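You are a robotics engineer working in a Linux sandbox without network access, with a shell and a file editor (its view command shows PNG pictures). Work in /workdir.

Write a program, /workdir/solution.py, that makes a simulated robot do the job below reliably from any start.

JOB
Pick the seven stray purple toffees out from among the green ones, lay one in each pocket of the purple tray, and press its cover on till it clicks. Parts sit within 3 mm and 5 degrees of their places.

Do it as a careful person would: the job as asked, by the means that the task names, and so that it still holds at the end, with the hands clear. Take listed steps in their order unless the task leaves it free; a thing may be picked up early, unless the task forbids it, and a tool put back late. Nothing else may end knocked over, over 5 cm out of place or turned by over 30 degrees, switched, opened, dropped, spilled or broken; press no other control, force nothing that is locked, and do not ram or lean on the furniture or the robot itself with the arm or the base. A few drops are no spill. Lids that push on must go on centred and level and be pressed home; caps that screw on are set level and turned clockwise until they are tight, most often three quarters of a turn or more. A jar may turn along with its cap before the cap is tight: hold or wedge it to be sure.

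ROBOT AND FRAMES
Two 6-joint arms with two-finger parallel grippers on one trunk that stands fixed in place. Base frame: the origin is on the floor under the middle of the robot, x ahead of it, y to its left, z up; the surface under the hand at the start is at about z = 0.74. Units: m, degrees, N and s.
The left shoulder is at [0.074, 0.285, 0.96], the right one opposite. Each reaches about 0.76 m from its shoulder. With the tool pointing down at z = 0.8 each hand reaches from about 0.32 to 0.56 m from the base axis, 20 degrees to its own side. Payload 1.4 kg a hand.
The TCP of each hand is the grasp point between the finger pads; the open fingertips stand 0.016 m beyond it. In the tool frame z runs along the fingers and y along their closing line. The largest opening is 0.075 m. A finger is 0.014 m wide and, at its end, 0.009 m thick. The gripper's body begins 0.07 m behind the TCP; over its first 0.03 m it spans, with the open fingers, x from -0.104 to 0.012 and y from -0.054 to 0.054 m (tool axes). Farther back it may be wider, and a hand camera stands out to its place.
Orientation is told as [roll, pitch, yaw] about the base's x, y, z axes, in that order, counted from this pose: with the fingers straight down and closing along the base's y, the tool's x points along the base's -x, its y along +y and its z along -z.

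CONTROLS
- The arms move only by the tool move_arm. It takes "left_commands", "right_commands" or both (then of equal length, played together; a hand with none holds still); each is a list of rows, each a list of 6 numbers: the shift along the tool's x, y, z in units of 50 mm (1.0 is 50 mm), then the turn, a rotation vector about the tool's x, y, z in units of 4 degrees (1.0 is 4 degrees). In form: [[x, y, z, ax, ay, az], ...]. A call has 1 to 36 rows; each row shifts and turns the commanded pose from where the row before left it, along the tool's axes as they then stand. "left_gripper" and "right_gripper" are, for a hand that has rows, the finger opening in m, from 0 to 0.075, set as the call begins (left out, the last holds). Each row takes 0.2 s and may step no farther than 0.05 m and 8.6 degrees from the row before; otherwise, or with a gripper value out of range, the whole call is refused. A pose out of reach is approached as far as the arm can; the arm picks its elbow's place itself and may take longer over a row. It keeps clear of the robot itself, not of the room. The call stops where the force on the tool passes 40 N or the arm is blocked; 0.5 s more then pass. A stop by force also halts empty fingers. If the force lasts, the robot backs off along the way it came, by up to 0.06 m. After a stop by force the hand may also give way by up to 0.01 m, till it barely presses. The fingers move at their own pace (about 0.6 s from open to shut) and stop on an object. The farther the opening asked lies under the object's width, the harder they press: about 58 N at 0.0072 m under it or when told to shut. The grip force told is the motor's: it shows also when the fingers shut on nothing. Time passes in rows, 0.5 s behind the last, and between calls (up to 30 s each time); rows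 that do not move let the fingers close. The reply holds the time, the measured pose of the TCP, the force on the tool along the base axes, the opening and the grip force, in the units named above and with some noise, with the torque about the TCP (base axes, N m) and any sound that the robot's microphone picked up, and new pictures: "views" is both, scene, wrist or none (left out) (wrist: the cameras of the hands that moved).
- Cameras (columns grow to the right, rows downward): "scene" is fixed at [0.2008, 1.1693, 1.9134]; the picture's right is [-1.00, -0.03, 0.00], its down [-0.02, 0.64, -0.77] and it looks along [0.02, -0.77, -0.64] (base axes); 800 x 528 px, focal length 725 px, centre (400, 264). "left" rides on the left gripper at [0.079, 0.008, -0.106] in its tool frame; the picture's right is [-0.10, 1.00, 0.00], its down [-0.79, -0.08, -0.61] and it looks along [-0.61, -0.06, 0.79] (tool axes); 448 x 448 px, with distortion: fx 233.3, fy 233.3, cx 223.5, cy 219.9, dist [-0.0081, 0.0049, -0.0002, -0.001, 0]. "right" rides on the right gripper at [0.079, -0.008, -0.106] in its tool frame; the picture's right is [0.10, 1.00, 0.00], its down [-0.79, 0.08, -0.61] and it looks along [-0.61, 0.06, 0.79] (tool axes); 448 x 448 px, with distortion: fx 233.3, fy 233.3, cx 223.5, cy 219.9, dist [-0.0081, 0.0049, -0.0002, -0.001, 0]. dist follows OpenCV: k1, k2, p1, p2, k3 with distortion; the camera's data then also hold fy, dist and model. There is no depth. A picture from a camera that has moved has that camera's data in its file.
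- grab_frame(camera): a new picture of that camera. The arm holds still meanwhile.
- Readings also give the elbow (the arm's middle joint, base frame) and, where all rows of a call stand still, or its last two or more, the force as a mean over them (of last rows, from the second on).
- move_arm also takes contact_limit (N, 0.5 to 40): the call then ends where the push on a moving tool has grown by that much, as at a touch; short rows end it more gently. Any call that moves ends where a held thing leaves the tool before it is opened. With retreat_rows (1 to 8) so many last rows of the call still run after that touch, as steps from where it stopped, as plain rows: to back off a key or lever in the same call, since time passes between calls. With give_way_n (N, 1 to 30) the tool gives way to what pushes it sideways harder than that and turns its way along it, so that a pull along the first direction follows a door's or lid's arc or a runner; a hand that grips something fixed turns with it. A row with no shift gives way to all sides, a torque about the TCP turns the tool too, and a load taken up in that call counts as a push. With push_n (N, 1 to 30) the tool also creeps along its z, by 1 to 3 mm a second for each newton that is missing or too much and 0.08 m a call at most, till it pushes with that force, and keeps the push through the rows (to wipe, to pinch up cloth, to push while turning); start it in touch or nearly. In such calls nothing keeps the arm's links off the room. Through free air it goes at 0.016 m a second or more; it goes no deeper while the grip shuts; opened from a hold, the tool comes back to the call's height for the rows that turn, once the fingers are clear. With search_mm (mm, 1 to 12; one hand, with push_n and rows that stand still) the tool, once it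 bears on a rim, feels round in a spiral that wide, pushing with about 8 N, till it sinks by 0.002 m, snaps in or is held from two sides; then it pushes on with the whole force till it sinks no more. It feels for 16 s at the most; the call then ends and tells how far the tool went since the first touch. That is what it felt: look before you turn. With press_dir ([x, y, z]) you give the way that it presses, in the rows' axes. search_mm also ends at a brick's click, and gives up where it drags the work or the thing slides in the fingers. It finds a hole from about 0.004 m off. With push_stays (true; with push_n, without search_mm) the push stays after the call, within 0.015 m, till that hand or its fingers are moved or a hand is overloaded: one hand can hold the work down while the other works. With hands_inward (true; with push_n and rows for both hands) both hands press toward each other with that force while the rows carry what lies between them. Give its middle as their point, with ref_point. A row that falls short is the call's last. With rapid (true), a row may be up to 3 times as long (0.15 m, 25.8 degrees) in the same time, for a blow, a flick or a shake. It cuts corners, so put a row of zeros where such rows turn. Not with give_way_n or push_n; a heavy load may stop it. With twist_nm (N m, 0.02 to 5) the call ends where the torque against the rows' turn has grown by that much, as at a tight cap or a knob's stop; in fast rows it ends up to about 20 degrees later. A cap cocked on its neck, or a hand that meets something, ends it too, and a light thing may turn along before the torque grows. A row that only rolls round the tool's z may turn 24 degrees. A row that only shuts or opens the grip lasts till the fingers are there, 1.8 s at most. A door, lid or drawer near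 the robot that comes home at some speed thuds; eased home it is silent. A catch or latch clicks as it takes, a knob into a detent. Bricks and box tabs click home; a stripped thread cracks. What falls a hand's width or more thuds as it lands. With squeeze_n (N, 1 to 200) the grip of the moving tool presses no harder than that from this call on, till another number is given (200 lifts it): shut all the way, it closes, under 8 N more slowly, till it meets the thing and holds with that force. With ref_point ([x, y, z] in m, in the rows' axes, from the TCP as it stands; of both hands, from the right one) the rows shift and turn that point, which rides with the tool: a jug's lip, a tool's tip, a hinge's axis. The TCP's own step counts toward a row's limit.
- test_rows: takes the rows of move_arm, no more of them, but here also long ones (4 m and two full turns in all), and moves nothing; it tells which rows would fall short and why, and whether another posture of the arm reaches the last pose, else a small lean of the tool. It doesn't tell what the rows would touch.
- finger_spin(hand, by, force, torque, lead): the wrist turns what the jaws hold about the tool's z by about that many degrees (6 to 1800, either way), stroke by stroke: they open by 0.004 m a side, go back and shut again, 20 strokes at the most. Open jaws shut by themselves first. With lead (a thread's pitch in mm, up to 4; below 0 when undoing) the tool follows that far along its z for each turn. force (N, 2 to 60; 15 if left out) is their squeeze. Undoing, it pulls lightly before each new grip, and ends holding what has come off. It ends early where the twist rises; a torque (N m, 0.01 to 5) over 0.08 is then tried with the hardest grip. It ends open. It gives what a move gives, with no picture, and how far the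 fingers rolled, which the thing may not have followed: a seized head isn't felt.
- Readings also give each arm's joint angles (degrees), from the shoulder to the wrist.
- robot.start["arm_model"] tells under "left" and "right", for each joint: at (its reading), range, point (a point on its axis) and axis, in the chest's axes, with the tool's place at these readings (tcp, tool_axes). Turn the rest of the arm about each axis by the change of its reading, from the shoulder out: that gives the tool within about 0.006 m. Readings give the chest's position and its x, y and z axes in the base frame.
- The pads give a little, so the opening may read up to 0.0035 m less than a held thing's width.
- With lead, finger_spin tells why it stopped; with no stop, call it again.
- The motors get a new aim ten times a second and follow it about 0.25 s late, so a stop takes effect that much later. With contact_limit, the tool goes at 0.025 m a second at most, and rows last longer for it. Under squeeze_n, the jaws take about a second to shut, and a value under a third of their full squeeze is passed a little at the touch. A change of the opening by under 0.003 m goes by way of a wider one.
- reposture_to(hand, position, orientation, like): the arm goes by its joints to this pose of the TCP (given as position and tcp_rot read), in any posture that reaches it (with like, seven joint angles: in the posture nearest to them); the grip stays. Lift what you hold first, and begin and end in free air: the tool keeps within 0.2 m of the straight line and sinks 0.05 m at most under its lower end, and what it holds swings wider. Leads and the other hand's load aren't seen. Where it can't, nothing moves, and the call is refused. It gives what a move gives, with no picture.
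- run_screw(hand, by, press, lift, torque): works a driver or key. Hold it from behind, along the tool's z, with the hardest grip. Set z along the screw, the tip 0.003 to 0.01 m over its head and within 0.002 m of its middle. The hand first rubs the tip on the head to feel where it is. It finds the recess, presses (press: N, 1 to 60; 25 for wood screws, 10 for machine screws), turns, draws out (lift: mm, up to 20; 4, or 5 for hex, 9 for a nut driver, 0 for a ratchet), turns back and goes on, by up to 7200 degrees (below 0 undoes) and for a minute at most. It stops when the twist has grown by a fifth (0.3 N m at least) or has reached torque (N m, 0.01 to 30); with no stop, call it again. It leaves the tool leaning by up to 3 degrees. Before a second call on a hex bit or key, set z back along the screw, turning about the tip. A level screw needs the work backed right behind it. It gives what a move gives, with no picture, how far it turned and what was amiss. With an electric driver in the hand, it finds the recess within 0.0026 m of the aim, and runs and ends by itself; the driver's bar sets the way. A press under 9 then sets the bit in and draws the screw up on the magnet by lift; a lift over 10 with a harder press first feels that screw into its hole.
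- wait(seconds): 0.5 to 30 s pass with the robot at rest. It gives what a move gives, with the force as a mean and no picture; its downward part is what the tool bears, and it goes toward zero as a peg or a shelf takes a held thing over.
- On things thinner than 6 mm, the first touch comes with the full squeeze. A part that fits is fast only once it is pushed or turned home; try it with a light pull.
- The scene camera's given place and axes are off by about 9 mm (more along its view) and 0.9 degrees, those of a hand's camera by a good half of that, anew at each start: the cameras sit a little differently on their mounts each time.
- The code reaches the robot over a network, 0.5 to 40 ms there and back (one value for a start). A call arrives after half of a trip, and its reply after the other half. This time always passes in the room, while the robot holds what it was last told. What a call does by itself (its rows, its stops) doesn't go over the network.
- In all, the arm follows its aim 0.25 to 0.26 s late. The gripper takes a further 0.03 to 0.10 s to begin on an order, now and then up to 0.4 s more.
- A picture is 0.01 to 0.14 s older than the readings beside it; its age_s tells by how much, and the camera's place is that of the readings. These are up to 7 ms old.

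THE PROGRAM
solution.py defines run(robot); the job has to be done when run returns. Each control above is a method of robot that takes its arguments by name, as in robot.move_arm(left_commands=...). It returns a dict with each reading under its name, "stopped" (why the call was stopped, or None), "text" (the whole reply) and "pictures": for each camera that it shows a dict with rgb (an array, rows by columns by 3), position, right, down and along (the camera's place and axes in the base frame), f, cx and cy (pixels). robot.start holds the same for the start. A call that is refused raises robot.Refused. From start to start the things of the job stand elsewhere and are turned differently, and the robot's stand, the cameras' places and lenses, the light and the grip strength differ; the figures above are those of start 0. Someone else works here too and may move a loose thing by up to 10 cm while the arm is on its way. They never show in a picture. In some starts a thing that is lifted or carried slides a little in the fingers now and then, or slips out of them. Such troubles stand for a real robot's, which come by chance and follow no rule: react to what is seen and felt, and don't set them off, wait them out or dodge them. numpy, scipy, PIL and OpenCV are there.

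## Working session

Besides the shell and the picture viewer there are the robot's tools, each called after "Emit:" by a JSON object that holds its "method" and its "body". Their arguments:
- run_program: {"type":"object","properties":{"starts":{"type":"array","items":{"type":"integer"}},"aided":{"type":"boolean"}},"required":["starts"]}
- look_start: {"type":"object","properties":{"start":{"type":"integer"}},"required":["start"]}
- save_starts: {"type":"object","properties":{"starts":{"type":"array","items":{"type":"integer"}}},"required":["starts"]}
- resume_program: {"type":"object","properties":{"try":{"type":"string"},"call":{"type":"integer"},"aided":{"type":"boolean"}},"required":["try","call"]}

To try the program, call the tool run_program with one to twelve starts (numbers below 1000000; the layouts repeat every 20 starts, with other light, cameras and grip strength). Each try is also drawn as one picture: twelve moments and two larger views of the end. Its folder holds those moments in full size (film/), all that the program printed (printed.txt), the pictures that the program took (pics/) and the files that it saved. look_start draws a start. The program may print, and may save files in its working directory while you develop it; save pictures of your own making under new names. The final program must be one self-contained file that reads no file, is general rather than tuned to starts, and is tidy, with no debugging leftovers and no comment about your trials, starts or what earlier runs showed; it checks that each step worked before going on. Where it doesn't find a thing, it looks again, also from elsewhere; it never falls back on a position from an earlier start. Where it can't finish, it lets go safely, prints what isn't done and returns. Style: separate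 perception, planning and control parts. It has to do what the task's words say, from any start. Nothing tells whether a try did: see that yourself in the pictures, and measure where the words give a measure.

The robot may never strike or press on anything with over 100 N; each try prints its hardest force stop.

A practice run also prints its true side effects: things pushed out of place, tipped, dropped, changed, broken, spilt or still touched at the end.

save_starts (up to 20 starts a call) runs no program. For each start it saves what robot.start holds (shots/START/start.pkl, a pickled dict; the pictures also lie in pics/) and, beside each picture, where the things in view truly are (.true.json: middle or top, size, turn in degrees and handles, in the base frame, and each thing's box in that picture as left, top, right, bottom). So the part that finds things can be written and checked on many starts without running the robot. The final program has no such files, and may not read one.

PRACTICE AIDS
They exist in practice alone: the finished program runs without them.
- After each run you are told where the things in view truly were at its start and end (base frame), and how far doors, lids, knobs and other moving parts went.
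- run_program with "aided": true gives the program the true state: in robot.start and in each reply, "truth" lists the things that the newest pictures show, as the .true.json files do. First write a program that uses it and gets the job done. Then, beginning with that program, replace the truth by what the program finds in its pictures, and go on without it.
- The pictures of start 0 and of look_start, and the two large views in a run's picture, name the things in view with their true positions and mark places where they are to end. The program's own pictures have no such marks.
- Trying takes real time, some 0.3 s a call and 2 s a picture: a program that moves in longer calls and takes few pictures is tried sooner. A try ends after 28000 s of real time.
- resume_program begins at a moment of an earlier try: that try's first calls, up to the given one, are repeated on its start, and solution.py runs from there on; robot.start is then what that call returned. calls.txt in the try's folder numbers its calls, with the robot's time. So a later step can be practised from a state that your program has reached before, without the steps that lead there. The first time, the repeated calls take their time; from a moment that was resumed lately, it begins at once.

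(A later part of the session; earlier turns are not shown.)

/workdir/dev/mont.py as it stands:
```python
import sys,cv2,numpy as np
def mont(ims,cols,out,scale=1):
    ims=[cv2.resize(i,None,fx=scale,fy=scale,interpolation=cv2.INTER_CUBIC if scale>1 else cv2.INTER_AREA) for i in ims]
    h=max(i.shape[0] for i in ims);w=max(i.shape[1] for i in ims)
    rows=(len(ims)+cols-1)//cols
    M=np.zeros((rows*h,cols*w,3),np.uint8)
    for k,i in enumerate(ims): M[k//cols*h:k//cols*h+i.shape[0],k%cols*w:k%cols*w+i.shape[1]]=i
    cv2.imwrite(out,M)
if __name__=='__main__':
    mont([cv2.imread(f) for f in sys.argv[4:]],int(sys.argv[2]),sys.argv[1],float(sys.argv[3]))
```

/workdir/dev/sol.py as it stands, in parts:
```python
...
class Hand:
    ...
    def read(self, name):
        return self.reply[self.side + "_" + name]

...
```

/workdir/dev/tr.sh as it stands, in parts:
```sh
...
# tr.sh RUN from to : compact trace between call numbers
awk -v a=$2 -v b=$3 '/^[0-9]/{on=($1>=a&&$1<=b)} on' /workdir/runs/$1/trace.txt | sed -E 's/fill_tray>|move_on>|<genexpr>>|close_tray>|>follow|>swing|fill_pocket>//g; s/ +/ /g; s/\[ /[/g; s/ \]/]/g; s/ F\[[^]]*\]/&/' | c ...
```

```bash
cd /workdir; sed -n 628,745p runs/033_start81/trace.txt | grep -vE "# (toffee|print|OFFSET|level|bin score|cover)" | cut -c1-200; cat dev/show.py
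```

```text
   # grip [-0.03 -8.72 10.28] planned [-0.   -8.26 10.5 ]
352 514.6 persist>move_on><genexpr>>bring_nearer>pick>rise l [0.3505, 0.1874, 0.8316] [0.0, 10.3, -114.6] F[0.9, 0.6, -1.3] w0.0306 g16.4  
   # held 0.97 0.84 0.84
   # measured 0.78 0.86 [-0.08 -0.47  0.22 -1.23 -1.25  0.34]
354 518.9 persist>move_on><genexpr>>bring_nearer>lay_in_bin>swing l [0.3893, 0.0174, 0.8333] [0.2, 9.5, -13.4] F[-1.3, 0.8, 0.3] w0.0306 g15.7  
   # held 0.87 0.83 0.75
355 522.5 persist>move_on><genexpr>>bring_nearer>lay_in_bin>set_down>go l [0.3879, 0.0151, 0.788] [0.6, 10.5, -13.5] F[-0.8, 0.7, 0.8] w0.0306 g16.5  
357 524.3 persist>move_on><genexpr>>bring_nearer>lay_in_bin>set_down>nudge l [0.3888, 0.0138, 0.7856] [0.4, 10.1, -13.6] F[4.1, -2.2, 8.8] w0.0306 g17.0  
359 526.8 persist>move_on><genexpr>>bring_nearer>lay_in_bin>set_down>release>grip l [0.3889, 0.0152, 0.7884] [0.6, 10.3, -13.5] F[-0.5, -0.2, -0.1] w0.0376 g0.0  
361 529.0 persist>move_on><genexpr>>bring_nearer>lay_in_bin>set_down>release>rise l [0.3864, 0.0145, 0.847] [0.4, 10.4, -13.6] F[-1.9, 1.2, -0.8] w0.0376 g0.1  
   # NEXT [377.63  10.4  752.  ] -106.68 0
363 531.7 persist>move_on>fill_pocket>plan>examine>look_at>work_with>swing l [0.3198, 0.1481, 0.9529] [-0.3, -9.4, -29.9] F[3.9, -2.9, 1.0] w0.0376 g0.1  
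365 534.8 persist>move_on>fill_pocket>plan>examine>look_at>work_with>swing l [0.2812, 0.3992, 0.983] [0.2, 0.4, 0.0] F[1.2, -0.6, 0.5] w0.0376 g0.1  
368 540.2 persist>move_on>fill_pocket>plan>examine>look_at>swing r [0.3843, 0.0268, 0.8396] [1.7, -0.1, 44.7] F[-0.5, -0.7, -0.8] w0.0025 g0.0  
369 540.9 persist>move_on>fill_pocket>plan>examine>look_at>swing r [0.3843, 0.0268, 0.8396] [1.7, -0.1, 44.7] F[-1.3, -1.1, -0.3] w0.0025 g0.1  
   # plan right 85 16 cost 6.3 grip 6.3 w 0.042 lean -10 tilt -14 wall 6.7 nb 4.6
371 546.7 persist>move_on>fill_pocket>pick>swing r [0.3854, 0.0101, 0.8288] [16.5, 12.8, -10.2] F[2.1, 1.7, -0.1] w0.0417 g0.0  
373 548.7 persist>move_on>fill_pocket>pick>go r [0.3915, 0.013, 0.7993] [17.0, 12.3, -10.2] F[-2.3, -1.1, 0.9] w0.0417 g0.1  
   # steer [-0.45  1.63 -9.11 -0.03  0.27 -0.1 ]
375 550.6 persist>move_on>fill_pocket>pick>steer>nudge r [0.3914, 0.0141, 0.7984] [16.9, 12.4, -10.2] F[-3.4, -2.3, 4.0] w0.0417 g0.1  
   # steer [-0.79  1.25 -8.58  0.04  0.16  0.06]
377 552.5 persist>move_on>fill_pocket>pick>steer>nudge r [0.391, 0.0151, 0.7975] [16.8, 12.5, -10.3] F[-2.3, -2.6, 6.6] w0.0417 g0.0  
   # steer [-0.9   1.08 -7.79  0.11  0.06  0.28]
378 553.8 persist>recover>rise r [0.3899, 0.0151, 0.8315] [16.3, 13.0, -10.4] F[-3.4, -2.4, -0.7] w0.042 g0.0  
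382 558.9 persist>inspect_tray>look_at>swing r [0.3128, -0.2229, 0.8586] [4.1, 14.5, 16.5] F[0.4, 0.5, -1.0] w0.0051 g0.0  
383 559.6 persist>inspect_tray>look_at>swing r [0.3127, -0.2229, 0.8586] [4.1, 14.6, 16.5] F[0.9, -0.2, 0.4] w0.0051 g0.0  
   # POCKETS [1] [0, 2, 3, 4, 5, 6] []
   # tray draw 69.99 False
385 566.0 persist>survey>locate_bin>look_at>swing r [0.2884, -0.0163, 0.9207] [1.9, 0.3, 50.9] F[0.4, -1.0, -0.3] w0.0051 g0.0  
   # NEXT [390.42  15.04 747.73] 79.03 1
387 575.7 persist>move_on><genexpr>>fill_pocket>plan>examine>look_at>swing r [0.3862, 0.0218, 0.8346] [3.0, -9.2, 43.6] F[-1.4, -1.1, -0.1] w0.0051 g0.1  
   # plan right 37 24 cost 22.1 grip 21.8 w 0.042 lean -10 tilt -14 wall 11.3 nb -1.5
389 582.1 persist>move_on><genexpr>>fill_pocket>pick>swing r [0.3831, 0.0141, 0.8332] [17.1, 12.3, -10.0] F[-1.1, -0.6, -0.6] w0.0418 g0.0  
391 584.1 persist>move_on><genexpr>>fill_pocket>pick>go r [0.3863, 0.0134, 0.7955] [17.0, 12.6, -9.7] F[-0.3, 0.7, 0.9] w0.0418 g0.0  
392 584.8 persist>move_on><genexpr>>fill_pocket>pick>go r [0.3863, 0.0133, 0.7954] [17.0, 12.6, -9.7] F[0.0, 0.1, 0.7] w0.0418 g0.0  
   # steer [ 0.54  2.62 -6.29  0.08 -0.09 -0.04]
394 586.5 persist>move_on><genexpr>>fill_pocket>pick>steer>nudge r [0.3848, 0.014, 0.7903] [16.6, 13.1, -9.9] F[-0.5, 0.0, 1.7] w0.0418 g0.1  
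   # steer [ 0.91  2.63  0.16  0.37 -0.63 -0.28]
396 588.2 persist>move_on><genexpr>>fill_pocket>pick>steer>nudge r [0.3844, 0.0157, 0.7884] [17.0, 13.0, -10.2] F[0.5, 0.9, 0.5] w0.0418 g0.0  
   # steer [ 1.14  1.38  1.92 -0.02 -0.43  0.47]
398 589.8 persist>move_on><genexpr>>fill_pocket>pick>steer>nudge r [0.3848, 0.0163, 0.7894] [16.8, 13.2, -10.0] F[-2.3, -1.1, 0.3] w0.0418 g0.0  
   # steer [ 0.84  0.45  0.88  0.15 -0.68  0.25]
   # steer [ 0.85  0.45 -9.13  0.15 -0.68  0.25]
400 591.8 persist>move_on><genexpr>>fill_pocket>pick>steer>nudge r [0.3845, 0.018, 0.7842] [17.4, 12.6, -9.7] F[-1.2, -0.9, 1.2] w0.0418 g0.1  
401 592.5 persist>move_on><genexpr>>fill_pocket>pick>steer>nudge r [0.3845, 0.018, 0.7842] [17.4, 12.6, -9.6] F[-1.5, 0.0, 2.2] w0.0418 g0.1  
   # steer [ 1.01 -1.47 -2.78 -0.32  0.01 -0.33]
403 594.2 persist>move_on><genexpr>>fill_pocket>pick>steer>nudge r [0.3855, 0.0177, 0.7833] [17.4, 12.5, -9.9] F[-0.8, -0.8, 1.8] w0.0418 g0.0  
   # steer [ 0.63 -1.69 -1.96 -0.31  0.12 -0.27]
405 595.9 persist>move_on><genexpr>>fill_pocket>pick>steer>nudge r [0.3856, 0.0176, 0.783] [17.3, 12.5, -9.9] F[-0.4, 0.5, 2.7] w0.0419 g0.0  
   # steer [ 0.55 -1.73 -1.89 -0.21  0.1  -0.23]
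   # steer [  0.56  -1.73 -10.9   -0.21   0.1   -0.23]
407 598.0 persist>move_on><genexpr>>fill_pocket>pick>reach_down>steer>nudge r [0.3859, 0.0174, 0.7819] [17.3, 12.5, -10.0] F[-1.9, 0.1, 6.4] w0.0419 g0.1  
   # steer [  0.72  -1.77 -10.24  -0.21   0.1   -0.21]
409 599.9 persist>move_on><genexpr>>fill_pocket>pick>reach_down>steer>nudge r [0.3864, 0.0177, 0.7805] [17.1, 12.7, -10.5] F[-4.3, -2.2, 9.4] w0.0418 g0.0  
   # steer [ 0.18 -2.19 -9.51 -0.07 -0.1   0.27]
410 601.7 persist>recover>rise r [0.3891, 0.0174, 0.8333] [17.3, 12.3, -10.3] F[3.8, 2.5, -1.6] w0.042 g0.0  
414 606.7 persist>inspect_tray>look_at>swing r [0.3102, -0.2237, 0.8595] [4.2, 14.4, 16.6] F[0.4, 0.2, -0.3] w0.0056 g0.0  
415 607.5 persist>inspect_tray>look_at>swing r [0.3102, -0.2237, 0.8595] [4.2, 14.4, 16.6] F[0.6, 0.3, -0.5] w0.0056 g0.1  
import sys,pickle,cv2,numpy as np
from mont import mont
run=sys.argv[1];ids=[int(a) for a in sys.argv[2].split(',')];cols=int(sys.argv[3]);sc=float(sys.argv[4])
box=[int(a) for a in sys.argv[5].split(',')] if len(sys.argv)>5 else [0,0,448,448]
L=pickle.load(open(f'/workdir/runs/{run}/log.pkl','rb'));ims=[]
for i in ids:
    for c,p in L[i][2].get('pictures',{}).items():
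        im=((p['rgb'][box[1]:box[3],box[0]:box[2],::-1]/255.)**.7*255).astype('uint8');im=cv2.resize(im,None,fx=sc,fy=sc,interpolation=cv2.INTER_CUBIC if sc>1 else cv2.INTER_AREA)
        cv2.putText(im,str(i),(3,16),0,.6,(0,255,255),2);ims.append(im)
mont(ims,cols,'/workdir/tmp/a.png')
```

```bash
cd /workdir; python3 dev/show.py 033_start81 354,369,371,373,377,387,396,409 4 0.9; ls runs/033_start81/film | head -20
```

```text
00_0s.png
01_37s.png
02_88s.png
03_127s.png
04_207s.png
05_287s.png
06_444s.png
07_615s.png
08_760s.png
09_894s.png
10_1104s.png
11_1273s.png
```

View /workdir/tmp/a.png

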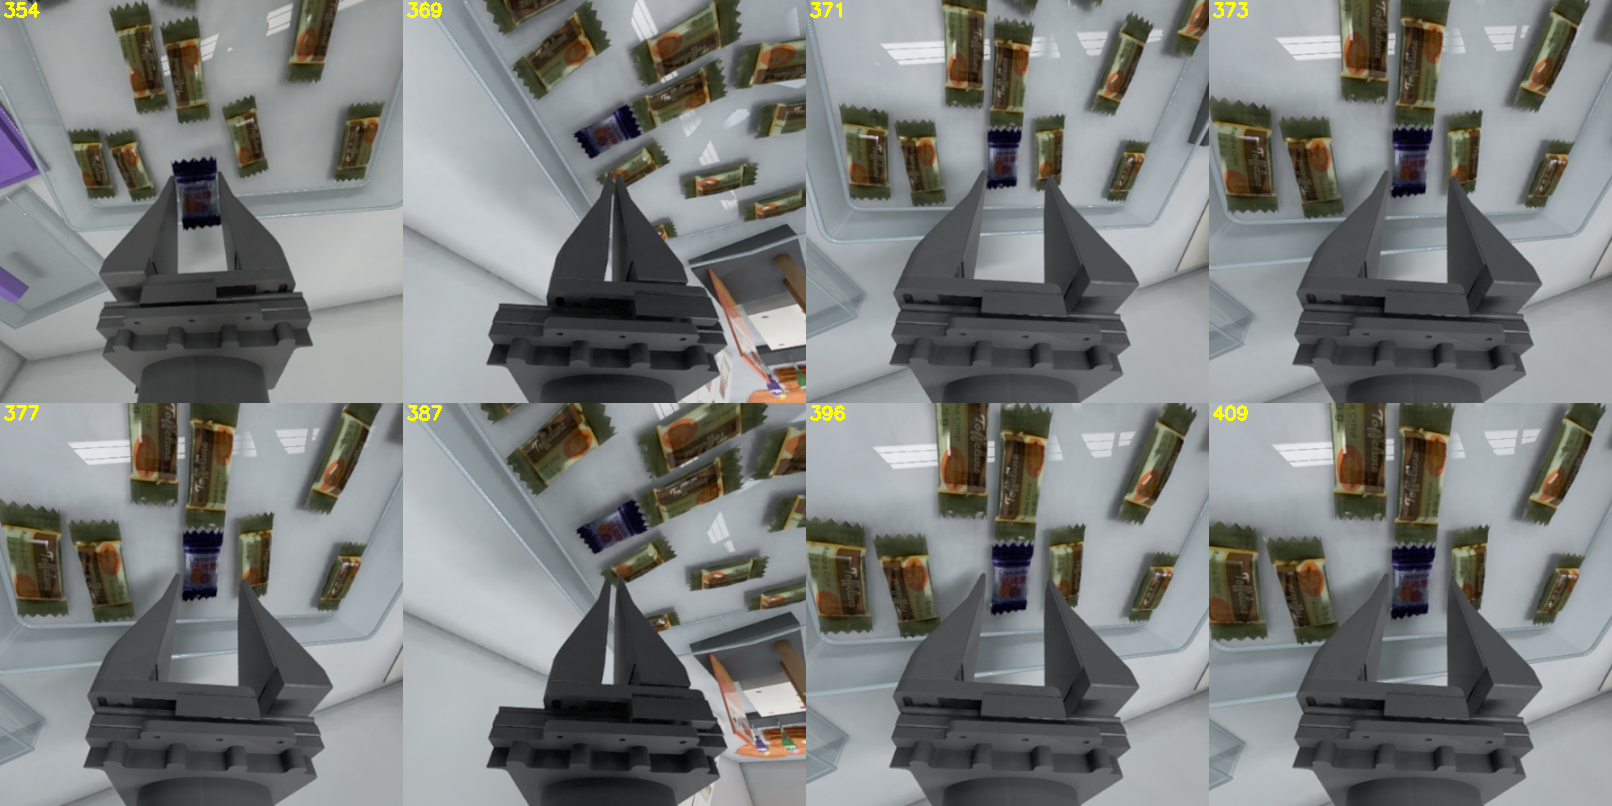

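```bash
cd /workdir; cat > dev/an53.py <<'E'
import re,glob,sys
for run in sorted(glob.glob('/workdir/runs/0[23]*')):
    if int(run.split('/')[-1][:3])<21: continue
    try: T=open(run+'/trace.txt').read().split('\n')
    except: continue
    plan=None;last=None;st=None;nxt=None;ok=[]
    for i,l in enumerate(T):
        if '# NEXT' in l: nxt=l.strip()
        if '# plan' in l: plan=l.strip()
        if '# steer' in l: st=l.strip()
        if l[:1].isdigit():
            if 'recover' in l and last and 'pick' in last and 'recover' not in last:
                print(run.split('/')[-1],plan[7:], '|', re.sub(r'persist\S*>pick','',last)[:110],'|',st[8:])
            last=l
E
python3 dev/an53.py | sed -E 's/0\.035500000000000004/0.0355/' | cut -c1-260
```

```text
021_start10 right 65 24 cost 22.6 grip 19.0 w 0.0355 lean -10 tilt 14 wall 5.4 nb -1.1 | 240 287.0 >reach_down>steer>nudge r [0.3446, -0.082, 0.7727] [-15.5, 11.7, 15.8] F[-0.5, 0.6, 1.0] w0.0355 g0. | [-0.3   0.08 -8.6   0.09  0.2   0.12]
021_start10 left 12 48 cost 8.0 grip 1.9 w 0.042 lean -10 tilt 0 wall 7.9 nb 4.5 | 485 590.9 >go l [0.3396, 0.1816, 0.7882] [-5.5, 9.4, -101.8] F[0.1, -0.7, 0.3] w0.0421 g0.0   | [ -0.42   0.07 -14.83  -0.07  -0.04   0.05]
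021_start13 right 12 24 cost 20.3 grip 12.7 w 0.042 lean 24 tilt 0 wall 9.1 nb 6.7 | 273 337.6 >steer>nudge r [0.3191, 0.1567, 0.7787] [1.1, -24.2, 83.0] F[-1.1, 0.0, 0.8] w0.0424 g0.1   | [ 0.69 -0.11 -9.55 -0.1  -0.12 -0.03]
021_start13 right 53 24 cost 18.8 grip 11.2 w 0.042 lean 24 tilt 0 wall 11.1 nb 11.2 | 299 380.3 >grip r [0.3919, 0.1272, 0.7683] [1.4, -24.0, 103.3] F[0.8, 1.3, 1.1] w0.0304 g18.5   | [-0.37 -0.1   1.11 -0.05 -0.05  0.13]
021_start13 right 12 24 cost 23.7 grip 16.1 w 0.042 lean 24 tilt -9 wall 7.9 nb 6.2 | 323 417.9 >reach_down>steer>nudge r [0.321, 0.1618, 0.7722] [10.2, -24.2, 83.2] F[0.6, 1.3, 0.2] w0.0422 g0.0  | [ 0.66 -0.31 -6.75  0.21 -0.39 -0.02]
021_start13 left 12 48 cost 13.4 grip 7.5 w 0.038 lean -10 tilt 5 wall 10.6 nb 6.5 | 405 539.6 >go l [0.3046, 0.1863, 0.7885] [-4.6, 7.1, -97.6] F[-0.1, -0.1, 0.0] w0.0386 g0.0   | [ 0.48  0.8   0.24 -0.03 -0.    0.14]
021_start13 left 12 48 cost 13.5 grip 8.8 w 0.042 lean -10 tilt 14 wall 11.0 nb 8.3 | 441 605.0 >reach_down>steer>nudge l [0.3066, 0.1878, 0.7674] [-13.3, 8.2, -97.3] F[-0.6, 0.2, 0.6] w0.0419 g0. | [ -0.9    2.35 -10.23   0.3    0.29   0.65]
021_start2 left 71 48 cost 24.3 grip 14.9 w 0.0355 lean -0 tilt 14 wall 3.8 nb 3.5 | 231 282.4 >reach_down>steer>nudge l [0.3357, -0.0766, 0.7738] [-16.0, -1.0, 7.2] F[-2.1, 3.1, 0.8] w0.0353 g0. | [-0.44  0.25 -6.69  0.29 -0.05  1.15]
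021_start2 right 69 16 cost 7.5 grip 6.5 w 0.042 lean -10 tilt 9 wall 84.6 nb 1.7 | 300 392.0 >steer>nudge r [0.3156, 0.0799, 0.7814] [-14.0, 6.3, 95.9] F[-0.2, -0.2, 1.1] w0.0425 g0.0   | [ 0.3  -0.37 -9.53  0.07 -0.08  0.36]
021_start2 right 79 24 cost 9.9 grip 8.0 w 0.042 lean -5 tilt 14 wall 74.8 nb 5.3 | 515 693.3 >steer>nudge r [0.3133, 0.0898, 0.7963] [-17.5, 1.1, 96.4] F[-0.5, 0.5, -1.0] w0.0426 g0.0   | [-0.07 -0.08 -1.31 -0.08  0.05 -2.05]
021_start2 right 81 24 cost 12.4 grip 10.8 w 0.042 lean -10 tilt 5 wall 79.0 nb 5.2 | 554 753.1 >steer>nudge r [0.3155, 0.0789, 0.7869] [-8.2, 6.5, 95.2] F[0.3, -0.2, -0.2] w0.0416 g0.0   | [  0.84  -1.97 -10.17  -0.47  -0.26   0.15]
021_start2 right 81 24 cost 15.8 grip 14.9 w 0.038 lean -15 tilt 0 wall 83.2 nb 2.3 | 583 804.3 >go r [0.3194, 0.0709, 0.7965] [-3.9, 11.2, 94.0] F[-1.0, -2.6, 0.5] w0.0382 g0.1   | [  0.84  -1.97 -10.17  -0.47  -0.26   0.15]
021_start2 right 83 24 cost 20.5 grip 19.1 w 0.038 lean -10 tilt 14 wall 78.0 nb 10.5 | 601 835.3 >steer>nudge r [0.3148, 0.0822, 0.7939] [-17.8, 5.9, 96.2] F[0.4, 0.2, 0.7] w0.0382 g0.1   | [ 0.66 -0.05 -8.36 -0.1  -0.2   0.58]
028_start41 right 74 16 cost 9.1 grip 9.0 w 0.042 lean -15 tilt 0 wall 9.1 nb -0.5 | 374 506.7 >reach_down>steer>nudge r [0.3837, 0.0096, 0.7743] [0.6, 18.1, -16.6] F[-1.5, 0.0, 6.7] w0.0417 g0.0 | [ 2.96  0.   -5.77  0.24 -0.78  0.14]
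028_start41 right 75 24 cost 16.5 grip 14.0 w 0.042 lean -15 tilt 0 wall 9.8 nb 1.4 | 405 549.8 >reach_down>steer>nudge r [0.3843, 0.0113, 0.7744] [1.3, 18.1, -16.3] F[-0.8, 0.0, 6.4] w0.0424 g0.3 | [ 2.56 -1.37 -5.35  0.03 -0.39  0.14]
028_start45 right 29 16 cost 7.0 grip 6.8 w 0.038 lean -15 tilt 0 wall 13.9 nb 1.7 | 454 596.3 >reach_down>steer>nudge r [0.2434, -0.0115, 0.7722] [-3.3, 16.9, -51.2] F[-2.1, -1.4, 11.5] w0.0381  | [ 1.12 -0.21 -4.84 -0.09 -0.81  0.17]
028_start51 right 54 16 cost 11.4 grip 11.3 w 0.042 lean 8 tilt 14 wall 5.6 nb 5.6 | 327 417.1 >reach_down>steer>nudge r [0.5047, -0.2453, 0.7671] [1.7, -3.8, 1.7] F[-3.2, 1.3, 5.4] w0.0346 g0.0  | [-1.9  -1.16 -5.08 -0.91  0.53 -2.04]
028_start51 right 61 24 cost 12.4 grip 12.4 w 0.038 lean 8 tilt 0 wall 4.7 nb 4.8 | 355 459.9 >reach_down>steer>nudge r [0.5029, -0.2442, 0.7671] [0.8, -2.8, -0.3] F[-3.0, -0.1, 6.0] w0.0382 g0. | [-0.79  1.05 -4.21  0.26  0.11  0.2 ]
033_start81 right 85 16 cost 6.3 grip 6.3 w 0.042 lean -10 tilt -14 wall 6.7 nb 4.6 | 377 552.5 >steer>nudge r [0.391, 0.0151, 0.7975] [16.8, 12.5, -10.3] F[-2.3, -2.6, 6.6] w0.0417 g0.0   | [-0.9   1.08 -7.79  0.11  0.06  0.28]
033_start81 right 37 24 cost 22.1 grip 21.8 w 0.042 lean -10 tilt -14 wall 11.3 nb -1.5 | 409 599.9 >reach_down>steer>nudge r [0.3864, 0.0177, 0.7805] [17.1, 12.7, -10.5] F[-4.3, -2.2, 9.4] w0.0418 g0 | [ 0.18 -2.19 -9.51 -0.07 -0.1   0.27]
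033_start81 right 75 16 cost 15.7 grip 15.7 w 0.0355 lean -15 tilt 0 wall 9.3 nb 2.3 | 538 797.0 >reach_down>steer>nudge r [0.3859, 0.0159, 0.7757] [2.7, 18.3, -15.3] F[-4.1, -1.5, 6.6] w0.0355 g0. | [ 3.14 -0.04 -7.26  0.21 -0.67  0.29]
033_start81 right 74 24 cost 33.3 grip 33.3 w 0.0355 lean -15 tilt 0 wall 8.8 nb -1.2 | 564 837.7 >reach_down>steer>nudge r [0.3868, 0.0172, 0.7758] [2.6, 18.2, -15.2] F[-2.9, -1.2, 5.5] w0.0354 g0. | [ 3.04 -1.09 -7.21  0.09 -0.48  0.24]
033_start81 right 74 24 cost 35.0 grip 28.9 w 0.042 lean -10 tilt -14 wall 7.8 nb 11.8 | 686 1017.7 >reach_down>steer>nudge r [0.3879, 0.0127, 0.7812] [17.4, 12.9, -14.5] F[-0.9, -0.9, 8.6] w0.0416 g | [ 0.6   0.66 -9.18 -0.21 -0.24  0.59]
```

```bash
cd /workdir; grep -nE "recover|NEXT|# plan|# slide|# places|# grip|RELEASED|tray draw|bin draw|slipped|refit|measured|locate_tray|POCKETS" runs/033_start93/trace.txt | cut -c1-190
```

```text
1:1 3.7 persist>inspect_tray>locate_tray>look_at>work_with>swing l [0.2803, 0.4021, 0.9788] [0.7, 0.3, 0.1] F[3.8, 1.9, 1.9] w0.0749 g0.0  
2:4 7.0 persist>inspect_tray>locate_tray>look_at>work_with>calibrate>swing r [0.438, -0.1999, 0.9397] [0.2, -19.7, -0.1] F[-1.2, -0.4, -0.7] w0.0751 g0.1  
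3:5 7.7 persist>inspect_tray>locate_tray>look_at>work_with>calibrate>swing r [0.438, -0.1999, 0.9397] [0.2, -19.7, -0.1] F[-1.3, -0.1, 0.1] w0.0751 g0.0  
5:7 9.6 persist>inspect_tray>locate_tray>look_at>work_with>calibrate>swing r [0.4394, -0.2497, 0.9375] [-0.4, -24.8, 9.9] F[-0.4, 0.0, -0.5] w0.0751 g0.0  
7:9 12.3 persist>inspect_tray>locate_tray>look_at>swing r [0.3139, -0.3366, 0.9205] [0.1, 14.5, -7.7] F[-0.3, 0.4, 0.9] w0.0039 g0.2  
11:   # POCKETS [0, 1, 2, 3, 4, 6] [] [5]
14:   # POCKETS [0, 1, 2, 3, 4, 5, 6] [] []
17:   # tray draw 29.24 [31.16  7.29]
42:   # POCKETS [0, 1, 2, 3, 4, 6] [] [5]
46:   # POCKETS [0, 1, 2, 3, 4, 5, 6] [] []
47:   # tray draw 59.75 False
67:   # bin draw right [36.84  3.42]
82:   # NEXT [236.28 -24.16 751.05] 173.66 0
89:   # plan right 74 16 cost 9.6 grip 9.5 w 0.042 lean -15 tilt -14 wall 4.7 nb 4.8
125:   # grip [-0.23  7.06 12.41] planned [-0.    7.41 10.83]
128:   # measured 0.92 0.92 [ 0.03 -0.03  0.35  1.05  0.5   0.09]
150:   # RELEASED 0
154:   # NEXT [319.83 -64.13 752.21] 103.26 0
161:   # plan right 77 16 cost 20.5 grip 20.3 w 0.035500000000000004 lean -0 tilt 5 wall 2.8 nb -0.3
162:   # NEXT [300.2   71.33 753.07] 140.75 0
169:   # plan right 65 16 cost 3.9 grip 2.9 w 0.042 lean -0 tilt 0 wall 77.7 nb 2.6
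190:   # grip [-0.32  3.33  8.93] planned [-0.   5.   9.5]
193:   # measured 0.89 0.86 [0.04 0.01 0.15 0.13 1.36 0.01]
215:   # RELEASED 2
219:   # NEXT [220.82 120.   750.83] -1.51 0
226:   # plan right 43 16 cost 7.5 grip 5.7 w 0.042 lean -0 tilt -5 wall 4.7 nb 3.5
261:   # grip [ 0.24 -6.68  8.94] planned [-0.  -5.   9.5]
265:   # measured 0.86 0.89 [-0.06 -0.03  0.1  -0.24 -1.65 -0.04]
287:   # RELEASED 3
291:   # NEXT [407.    23.77 751.7 ] 16.14 0
298:   # plan right 86 16 cost 10.4 grip 7.5 w 0.042 lean -0 tilt 14 wall 6.5 nb 3.4
330:   # grip [ 0.3  -0.15 10.18] planned [0.  0.  9.5]
334:   # measured 0.75 0.78 [-0.01 -0.06  0.24 -0.25  0.23  0.01]
356:   # RELEASED 1
360:   # NEXT [303.64 173.15 751.18] 175.21 0
368:   # plan right 13 16 cost 21.9 grip 20.1 w 0.042 lean 24 tilt -9 wall 5.2 nb 4.3
369:   # NEXT [379.41 137.93 748.15] 13.89 0
377:   # plan right 49 16 None
378:   # NEXT [320.57 -67.79 752.21] 102.98 1
386:   # plan right 76 24 cost 15.9 grip 15.8 w 0.035500000000000004 lean 8 tilt 9 wall 4.7 nb 2.1
422:   # grip [-0.22 -7.6  11.1 ] planned [ 0.   -8.61 10.34]
425:   # measured 0.83 0.89 [-0.1   0.5   0.82  1.06 -0.55 -0.23]
447:   # RELEASED 4
451:   # NEXT [304.98 172.32 751.18] 175.11 1
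459:   # plan right 13 24 cost 18.3 grip 17.3 w 0.042 lean 24 tilt 0 wall 4.7 nb 5.4
480:   # grip [-0.25  9.11 11.24] planned [-0.    9.07 11.14]
484:   # measured 0.78 0.78 [ 0.03  0.05 -0.02 -0.14 -0.6   0.29]
486:279 375.1 persist>move_on><genexpr>>fill_pocket>locate_tray>look_at>swing r [0.3114, -0.2803, 0.9228] [1.0, 16.6, 4.9] F[1.3, -0.2, -0.3] w0.0306 g18.2  
489:283 380.3 persist>move_on><genexpr>>fill_pocket>locate_tray>look_at>swing r [0.3095, -0.2841, 0.9228] [1.5, 17.9, 4.4] F[-2.0, -0.1, -1.2] w0.0306 g18.8  
512:   # RELEASED 6
516:   # NEXT [379.96 138.25 748.15] 13.98 1
523:   # plan right 49 24 None
540:   # places [(5, [35, 90], 0), (11, [35, 90], 90), (18, [35, 90], 45), (6, [35, 90], 135), (16, [75, -85], 0), (10, [75, -85], 90), (14, [75, -85], 45), (16, [75, -85], 135), (9, [-20, -
547:   # plan left 52 48 cost 6.7 grip 1.8 w 0.042 lean -5 tilt 0 wall 9.0 nb 2.7
570:   # grip [0.42 4.13 9.57] planned [-0.    4.13 10.06]
573:   # measured 0.83 0.89 [ 0.09  0.11  0.18  0.19  1.67 -0.03]
585:   # NEXT [406.68  24.3  752.  ] 95.76 0
594:   # plan right 73 16 cost 3.8 grip 3.6 w 0.042 lean -0 tilt 0 wall 7.5 nb 2.7
624:   # grip [-0.27  9.72  7.76] planned [-0.  10.   9.5]
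628:   # measured 0.92 0.86 [0.03 0.29 0.2  1.1  0.51 0.06]
650:   # RELEASED 5
671:   # POCKETS [] [0, 1, 2, 3, 4, 5, 6] []
699:   # POCKETS [] [0, 1, 2, 3, 4, 5, 6] []
```

```bash
cd /workdir; n=$(grep -n "take_cover" runs/033_start87/trace.txt | head -1 | cut -d: -f1); tail -n +$n runs/033_start87/trace.txt | grep -vE "# (toffee|print|OFFSET|bin score)" | sed -E 's/persist>//; s/close_tray>//' | cut -c1-190 | sed -n 1,150p
```

```text
427 561.5 take_cover>locate_cover>search_cover>look_at>swing r [0.4937, -0.5192, 0.913] [-2.2, -11.3, -26.5] F[-0.9, 1.3, -1.0] w0.004 g0.1  
   # cover [ 610.33 -405.81  744.83] [ 0.93 -0.64] 76.96 0.79
429 565.0 take_cover>grip_cover>swing r [0.607, -0.4049, 0.8379] [-2.3, -25.0, -12.0] F[-1.7, 1.0, -0.1] w0.036 g0.0  
   # cover [ 602.44 -396.66  741.93] [ 2.3  -0.75] 76.55 0.67
   # steer [ -8.52   9.18 -17.44  -0.24   0.12  -0.5 ]
431 567.6 take_cover>grip_cover>steer>nudge r [0.597, -0.3968, 0.8123] [-2.7, -24.4, -12.4] F[2.7, -0.1, -0.8] w0.036 g0.0  
432 568.4 take_cover>grip_cover>steer>nudge r [0.5969, -0.3968, 0.8124] [-2.7, -24.4, -12.4] F[2.0, 0.0, -0.6] w0.036 g0.1  
   # cover [ 603.08 -397.9   742.  ] [ 2.31 -0.63] 76.48 0.74
   # steer [ 2.23 -0.15  8.13 -0.01 -0.59 -0.03]
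434 570.4 take_cover>grip_cover>steer>nudge r [0.5978, -0.3964, 0.8182] [-2.7, -24.7, -12.3] F[0.9, 0.2, -0.6] w0.036 g0.1  
   # cover [ 602.84 -397.22  741.8 ] [ 2.29 -0.61] 76.46 0.7
   # steer [ 1.09  0.13  2.13  0.06 -0.3  -0.13]
436 573.2 take_cover>grip_cover>nudge r [0.6023, -0.3972, 0.8056] [-2.6, -26.1, -12.4] F[-0.3, -0.3, 1.2] w0.036 g0.0  
   # cover [ 601.06 -397.09  741.69] [ 2.34 -0.82] 76.55 0.64
   # steer [ -5.2    1.05 -12.38   0.27   1.09   0.07]
438 575.8 take_cover>grip_cover>steer>nudge r [0.5967, -0.3965, 0.7911] [-2.6, -25.1, -12.5] F[-3.0, -0.4, 1.3] w0.036 g0.1  
439 576.5 take_cover>grip_cover>steer>nudge r [0.5967, -0.3965, 0.7911] [-2.6, -25.1, -12.5] F[-1.8, -0.3, -0.1] w0.036 g0.1  
   # cover [ 602.31 -399.17  741.38] [ 2.44 -0.67] 76.58 0.72
   # steer [ 1.65 -1.73  1.81  0.05  0.11  0.16]
441 578.8 take_cover>grip_cover>steer>nudge r [0.5974, -0.3967, 0.7919] [-2.6, -25.1, -12.5] F[-3.1, 0.0, -0.5] w0.036 g0.1  
   # cover [ 602.31 -399.22  741.7 ] [ 2.43 -0.7 ] 76.54 0.7
   # steer [ 0.96 -1.58  1.33  0.05  0.11  0.12]
443 582.7 take_cover>grip_cover>grip r [0.5987, -0.397, 0.7928] [-2.1, -25.0, -12.7] F[-0.4, -0.5, 1.1] w0.0151 g40.5  
   # cover [ 603.17 -396.44  743.38] [ 1.45 -0.33] 75.97 0.57
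445 585.2 take_cover>rise r [0.5923, -0.3943, 0.8352] [-2.3, -22.7, -12.5] F[-0.4, 0.5, -2.3] w0.0151 g40.0  
   # cover held 0.41 [-0.43 -0.12 -0.03 -0.21  0.43 -0.02] 0.54
447 589.0 press_cover_on>swing r [0.3258, -0.5325, 0.8414] [-1.4, -20.8, 24.5] F[1.2, -1.7, -2.0] w0.0151 g40.6  
   # cover held 0.38 [-0.07 -2.95 -0.39 -0.26  0.5  -0.07] 0.54
   # level match_tray 1 [ 330.51 -536.15  740.  ] -66.49 80 370 [ 1.1   0.88 -3.68] True
449 591.9 press_cover_on>go r [0.3213, -0.5393, 0.8199] [-1.3, -22.2, 24.3] F[0.6, 0.4, -1.2] w0.0151 g39.8  
   # cover held 0.45 [-0.01  0.14 -0.06  0.15  0.15 -0.14] 0.46
   # level match_tray 1 [ 330.46 -536.87  740.  ] -66.61 94 370 [ 1.14  0.67 -3.42] True
   # steer [ 3.08 -0.95 -7.65  0.25 -0.54  0.14]
451 595.1 press_cover_on>steer>nudge r [0.3233, -0.54, 0.8118] [-0.9, -22.9, 24.5] F[0.4, 0.0, -1.3] w0.0151 g40.0  
452 595.8 press_cover_on>steer>nudge r [0.3233, -0.54, 0.8118] [-0.9, -22.9, 24.5] F[-0.5, 0.2, -1.2] w0.0151 g40.2  
   # cover held 0.49 [-0.28  0.7  -0.36  0.58  0.33 -0.64] 0.51
   # level match_tray 1 [ 328.74 -537.07  740.  ] -66.47 90 370 [ 0.76  0.87 -3.29] True
   # steer [-0.63 -0.47  0.31 -0.23 -0.45 -0.07]
   # cover held 0.49 [-0.28  0.7  -0.36  0.58  0.33 -0.64] 0.51
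   # level match_tray 1 [ 328.72 -537.04  740.  ] -66.48 90 370 [ 0.73  0.89 -3.25] True
   # steer [-0.65 -0.44 -4.72 -0.22 -0.48 -0.08]
454 598.0 press_cover_on>steer>nudge r [0.3238, -0.5401, 0.8072] [-1.2, -23.3, 24.6] F[0.6, 0.1, -1.4] w0.0151 g40.2  
   # cover held 0.5 [-0.01  0.14  0.1   0.22  0.18 -0.15] 0.5
   # level match_tray 1 [ 327.29 -537.8   740.  ] -66.39 94 370 [ 0.52  0.99 -3.56] True
   # steer [-2.58 -1.12  0.18 -0.05 -0.23  0.03]
456 599.9 press_cover_on>steer>nudge r [0.3222, -0.5417, 0.8071] [-1.3, -23.3, 24.4] F[0.3, 0.7, -1.2] w0.0151 g40.0  
   # cover held 0.49 [ 0.    0.15  0.12  0.22  0.22 -0.15] 0.52
   # level match_tray 1 [ 328.75 -537.23  740.  ] -66.66 70 370 [ 0.79  0.87 -3.22] True
   # steer [ 0.46  1.09 -0.06 -0.08  0.09  0.  ]
   # cover held 0.49 [ 0.    0.15  0.12  0.22  0.22 -0.15] 0.52
   # level match_tray 1 [ 329.14 -537.14  740.  ] -66.62 71 370 [ 0.91  0.8  -3.27] True
   # steer [ 0.86  1.18 -0.01 -0.13  0.22  0.05]
458 602.6 press_cover_on>nudge r [0.3231, -0.5413, 0.8032] [-1.4, -23.4, 24.5] F[-0.3, -1.3, 1.4] w0.0151 g40.3  
   # cover held 0.49 [ 0.04  0.31  0.01  0.64  0.26 -0.16] 0.54
   # level match_tray 1 [ 330.29 -536.67  740.  ] -66.41 73 370 [ 1.06  0.58 -3.23] True
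   # off [-1.14  1.4   8.38 -0.57  1.39  6.72 -1.15  0.7   7.71 -0.57  0.69  6.05]
460 604.4 press_cover_on>nudge r [0.3238, -0.5406, 0.8022] [-1.5, -23.7, 24.6] F[-0.9, -0.2, 3.4] w0.0151 g40.0  
   # cover held 0.51 [ 0.08  0.04  0.19  0.05 -0.01  0.  ] 0.53
   # level match_tray 1 [ 331.03 -536.24  740.  ] -66.32 76 370 [ 1.14  0.54 -3.06] True
   # off [-1.    1.09  8.33 -0.32  1.06  5.54 -1.01  0.25  7.33 -0.32  0.22  4.54]
462 606.2 press_cover_on>nudge r [0.3241, -0.5402, 0.8003] [-1.5, -24.3, 24.4] F[-0.1, 0.3, 3.5] w0.0151 g39.8  
   # cover held 0.5 [-0.55 -2.07 -2.89 -1.87  0.77 -0.01] 0.51
   # level match_tray 1 [ 331.32 -535.93  740.  ] -66.23 83 370 [ 1.18  0.52 -2.67] True
   # off [-1.36  1.06  7.78  0.17  0.98  3.18 -1.38 -0.81  6.86  0.16 -0.88  2.25]
463 607.5 rise r [0.3229, -0.5381, 0.8314] [-0.9, -24.0, 24.3] F[0.1, -1.6, -3.8] w0.0151 g40.3  
466 612.0 locate_tray>look_at>swing r [0.3409, -0.5469, 0.9199] [-0.9, 4.0, -40.8] F[-1.1, 1.4, -2.2] w0.0151 g40.4  
   # level match_tray 1 [ 335.77 -531.48  740.  ] -66.02 112 370 [ 2.39  0.61 -3.64] True
468 617.8 press_cover_on>swing r [0.3277, -0.5333, 0.8439] [-0.6, -20.8, 24.5] F[0.6, -0.1, -1.7] w0.0151 g40.2  
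   # cover held 0.5 [-0.18 -0.38  0.03 -0.53  0.29  0.18] 0.55
   # level match_tray 1 [ 330.5  -536.05  740.  ] -66.43 96 370 [ 1.18  0.75 -3.67] True
470 620.5 press_cover_on>go r [0.3222, -0.5389, 0.8205] [-0.9, -22.0, 24.4] F[1.1, -0.4, -0.7] w0.0151 g40.2  
471 621.3 press_cover_on>go r [0.3222, -0.5388, 0.8205] [-0.9, -22.0, 24.4] F[0.9, -0.2, -1.3] w0.0151 g40.5  
   # cover held 0.39 [-0.22  0.63  0.03 -0.54  0.38  0.15] 0.47
   # level match_tray 1 [ 331.17 -536.17  740.  ] -66.27 93 370 [ 1.37  0.63 -3.57] True
   # steer [ 2.91 -0.79 -8.1  -0.15 -0.69  0.22]
473 624.5 press_cover_on>steer>nudge r [0.3253, -0.54, 0.812] [-1.5, -22.8, 24.9] F[-0.7, -0.3, -0.7] w0.015 g40.1  
   # cover held 0.36 [-0.26  0.08  0.09 -0.37  0.38 -0.11] 0.44
   # level match_tray 1 [ 330.62 -537.37  740.  ] -65.73 89 370 [ 1.46  0.4  -4.13] True
   # steer [-0.7  -0.85  0.95  0.11  0.51  0.51]
475 626.4 press_cover_on>steer>nudge r [0.3238, -0.5393, 0.8113] [-1.1, -22.6, 25.2] F[-1.0, 1.0, -1.0] w0.015 g40.3  
   # cover held 0.41 [-0.27 -0.15 -0.21  0.03  0.64 -0.1 ] 0.5
   # level match_tray 1 [ 330.09 -537.05  740.  ] -66.39 72 370 [ 1.09  0.61 -3.82] True
   # steer [ 0.22 -1.16  1.34 -0.   -0.22 -0.61]
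477 628.4 press_cover_on>steer>nudge r [0.3235, -0.54, 0.8115] [-1.1, -22.6, 24.8] F[-1.7, 0.3, -1.8] w0.015 g40.1  
   # cover held 0.41 [-0.2  -0.25  0.07 -0.35  0.48  0.  ] 0.5
   # level match_tray 1 [ 329.27 -537.11  740.  ] -66.64 71 370 [ 0.88  0.81 -3.64] True
   # steer [-0.31 -0.5   0.96  0.02 -0.51 -0.47]
479 630.1 press_cover_on>steer>nudge r [0.3235, -0.5409, 0.8118] [-1.1, -22.7, 24.6] F[-0.5, 0.3, -1.8] w0.015 g40.2  
   # cover held 0.38 [-0.24 -0.26  0.06 -0.36  0.47 -0.  ] 0.5
   # level match_tray 1 [ 328.13 -537.52  740.  ] -66.07 90 370 [ 0.78  0.85 -3.73] True
   # steer [-1.32 -0.18  0.73  0.31 -0.01  0.31]
   # cover held 0.5 [-0.02  0.12 -0.26  0.41  0.21 -0.1 ] 0.51
   # level match_tray 1 [ 328.13 -537.54  740.  ] -66.07 89 370 [ 0.74  0.85 -3.7 ] True
   # steer [-1.33 -0.2  -4.3   0.34 -0.04  0.31]
481 632.2 press_cover_on>steer>nudge r [0.322, -0.5416, 0.8088] [-0.6, -23.0, 24.3] F[0.1, 0.7, -0.9] w0.015 g40.0  
   # cover held 0.51 [-0.03  0.08 -0.21  0.31  0.21 -0.11] 0.51
   # level match_tray 1 [ 329.51 -537.05  740.  ] -66.59 67 370 [ 0.92  0.82 -3.44] True
   # steer [ 1.52  1.04 -1.57 -0.31  0.2  -0.1 ]
483 634.2 press_cover_on>steer>nudge r [0.3242, -0.5421, 0.8075] [-1.0, -23.1, 24.4] F[0.0, 0.5, -1.4] w0.015 g40.5  
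   # cover held 0.5 [ 0.08  0.06  0.12  0.09  0.02 -0.02] 0.5
   # level match_tray 1 [ 330.69 -535.85  740.  ] -66.46 68 370 [ 0.97  0.79 -3.34] True
   # steer [ 0.51  2.73 -0.36 -0.04  0.49  0.09]
485 636.0 press_cover_on>steer>nudge r [0.3244, -0.5383, 0.806] [-0.7, -22.8, 24.4] F[0.1, -0.8, -1.7] w0.015 g39.8  
   # cover held 0.5 [ 0.04  0.17 -0.07  0.46  0.17 -0.07] 0.55
   # level match_tray 1 [ 330.63 -535.81  740.  ] -66.27 71 370 [ 1.05  0.63 -3.47] True
   # steer [ 0.26 -1.05  1.27 -0.12  0.26  0.16]
487 638.1 press_cover_on>steer>nudge r [0.3244, -0.5384, 0.807] [-0.5, -22.6, 24.4] F[-1.1, 0.7, -2.3] w0.015 g40.5  
   # cover held 0.53 [-0.02  0.08 -0.1   0.25  0.17 -0.08] 0.54
   # level match_tray 1 [ 330.65 -535.97  740.  ] -66.35 70 370 [ 1.08  0.65 -3.34] True
   # steer [ 0.28 -1.11  0.14 -0.24  0.01 -0.  ]
   # cover held 0.53 [-0.02  0.08 -0.1   0.25  0.17 -0.08] 0.54
   # level match_tray 1 [ 330.65 -535.95  740.  ] -66.35 70 370 [ 1.09  0.66 -3.34] True
   # steer [ 0.28 -1.08  0.14 -0.25  0.01 -0.01]
489 640.5 press_cover_on>nudge r [0.325, -0.5399, 0.8032] [-0.7, -22.6, 24.6] F[-1.0, 0.2, 1.3] w0.015 g40.3  
   # cover held 0.52 [ 0.07  0.19  0.    0.44  0.18 -0.08] 0.53
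   # level match_tray 1 [ 331.42 -535.79  740.  ] -66.41 76 370 [ 1.37  0.62 -3.13] True
   # off [ 0.03  0.01  7.67 -0.49  0.01  6.55  0.03  0.63  8.08 -0.49  0.63  6.96]
491 642.3 press_cover_on>nudge r [0.3251, -0.54, 0.8028] [-0.7, -22.7, 24.6] F[-0.2, 0.2, 1.4] w0.015 g40.3  
   # cover held 0.53 [ 0.07  0.08  0.16  0.12  0.07 -0.03] 0.52
   # level match_tray 1 [ 331.64 -535.95  740.  ] -66.29 76 370 [ 1.46  0.58 -3.12] True
   # off [-0.04  0.13  7.6  -0.23  0.13  5.9  -0.04  0.36  8.01 -0.23  0.35  6.3 ]
493 644.4 press_cover_on>nudge r [0.327, -0.5396, 0.7972] [-0.6, -22.9, 24.4] F[-0.1, 1.9, 2.4] w0.015 g39.9  
494 645.1 press_cover_on>nudge r [0.327, -0.5396, 0.7972] [-0.6, -22.9, 24.4] F[-0.2, 0.4, 3.7] w0.015 g40.6  
   # cover held 0.5 [-0.68 -1.56 -2.53 -1.19  0.99 -0.17] 0.57
   # level match_tray 1 [ 330.82 -536.64  740.  ] -66.44 80 370 [ 1.23  0.58 -3.09] True
   # off [-0.17 -2.75  2.   -0.3  -2.76  0.34 -0.17 -2.59  2.42 -0.3  -2.6   0.77]
496 646.9 press_cover_on>nudge r [0.3267, -0.5394, 0.7966] [-0.7, -22.9, 24.5] F[-1.1, 1.0, 5.9] w0.015 g39.8  
   # cover held 0.5 [-0.72 -1.56 -2.6  -1.16  1.03 -0.19] 0.56
   # level match_tray 1 [ 330.74 -536.42  740.  ] -66.43 81 370 [ 1.26  0.56 -2.7 ] True
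   # off [-0.1  -2.65  2.01 -0.39 -2.66  0.27 -0.1  -2.32  2.09 -0.39 -2.33  0.35]
498 648.7 press_cover_on>nudge r [0.3266, -0.5395, 0.7962] [-0.7, -22.9, 24.4] F[-0.5, 1.1, 7.3] w0.015 g40.1  
   # cover held 0.49 [-0.68 -1.64 -2.77 -1.29  0.94 -0.2 ] 0.54
   # level match_tray 1 [ 330.31 -536.67  740.  ] -66.51 81 370 [ 1.24  0.58 -2.54] True
   # off [-0.12 -2.96  1.7  -0.34 -2.97  0.04 -0.12 -2.69  1.84 -0.34 -2.7   0.17]
500 650.5 press_cover_on>nudge r [0.3268, -0.5394, 0.7955] [-0.7, -22.9, 24.5] F[-0.4, 2.0, 8.6] w0.015 g40.3  
   # cover held 0.46 [-0.01  0.29  0.14  0.48  0.24 -0.08] 0.5
   # level match_tray 1 [ 330.71 -536.53  740.  ] -66.45 82 370 [ 1.26  0.51 -2.05] True
   # off [-0.05 -2.87  1.65 -0.4  -2.88 -0.15 -0.06 -2.46  1.6  -0.4  -2.47 -0.2 ]
502 652.4 press_cover_on>nudge r [0.327, -0.5393, 0.7952] [-0.8, -22.9, 24.5] F[-2.2, 2.2, 12.2] w0.015 g39.7  
   # cover held 0.5 [-0.03  0.23  0.25  0.27  0.13 -0.05] 0.52
   # level match_tray 1 [ 330.91 -536.52  740.  ] -66.46 82 370 [ 1.29  0.52 -1.87] True
   # off [-0.08 -2.87  1.7  -0.33 -2.88 -0.18 -0.08 -2.57  1.42 -0.33 -2.58 -0.47]
503 653.5 press_cover_on>nudge r [0.3268, -0.5393, 0.7942] [-0.6, -23.0, 24.4] F[-3.0, 3.1, 14.7] w0.015 g39.8  [('heard', 'snap')]
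504 654.2 press_cover_on>nudge r [0.3268, -0.5392, 0.7942] [-0.6, -23.0, 24.4] F[-3.3, 2.7, 14.7] w0.015 g39.7  
505 655.0 press_cover_on>nudge r [0.3279, -0.5382, 0.7938] [-0.7, -22.9, 24.6] F[-2.2, 0.5, 20.3] w0.015 g40.2  
507 656.6 press_cover_on>rise r [0.3271, -0.5389, 0.7955] [-0.6, -23.0, 24.4] F[-0.1, -0.2, 3.7] w0.015 g39.8  
509 658.7 press_cover_on>release>grip r [0.3291, -0.5407, 0.7954] [-1.3, -23.3, 24.7] F[-0.7, 0.3, 1.1] w0.0213 g0.8  
511 660.8 press_cover_on>release>rise r [0.3288, -0.5403, 0.8557] [-1.2, -23.2, 24.7] F[1.0, -1.4, -1.4] w0.0212 g0.0  
514 665.0 sees_cover_on>look_at>swing r [0.3552, -0.5587, 0.8918] [-0.7, 9.1, -41.2] F[-2.3, 1.6, -0.3] w0.0041 g0.1  
   # level match_tray 1 [ 339.76 -537.02  740.  ] -66.16 85 370 [ 1.22 -0.9   6.99] True
```

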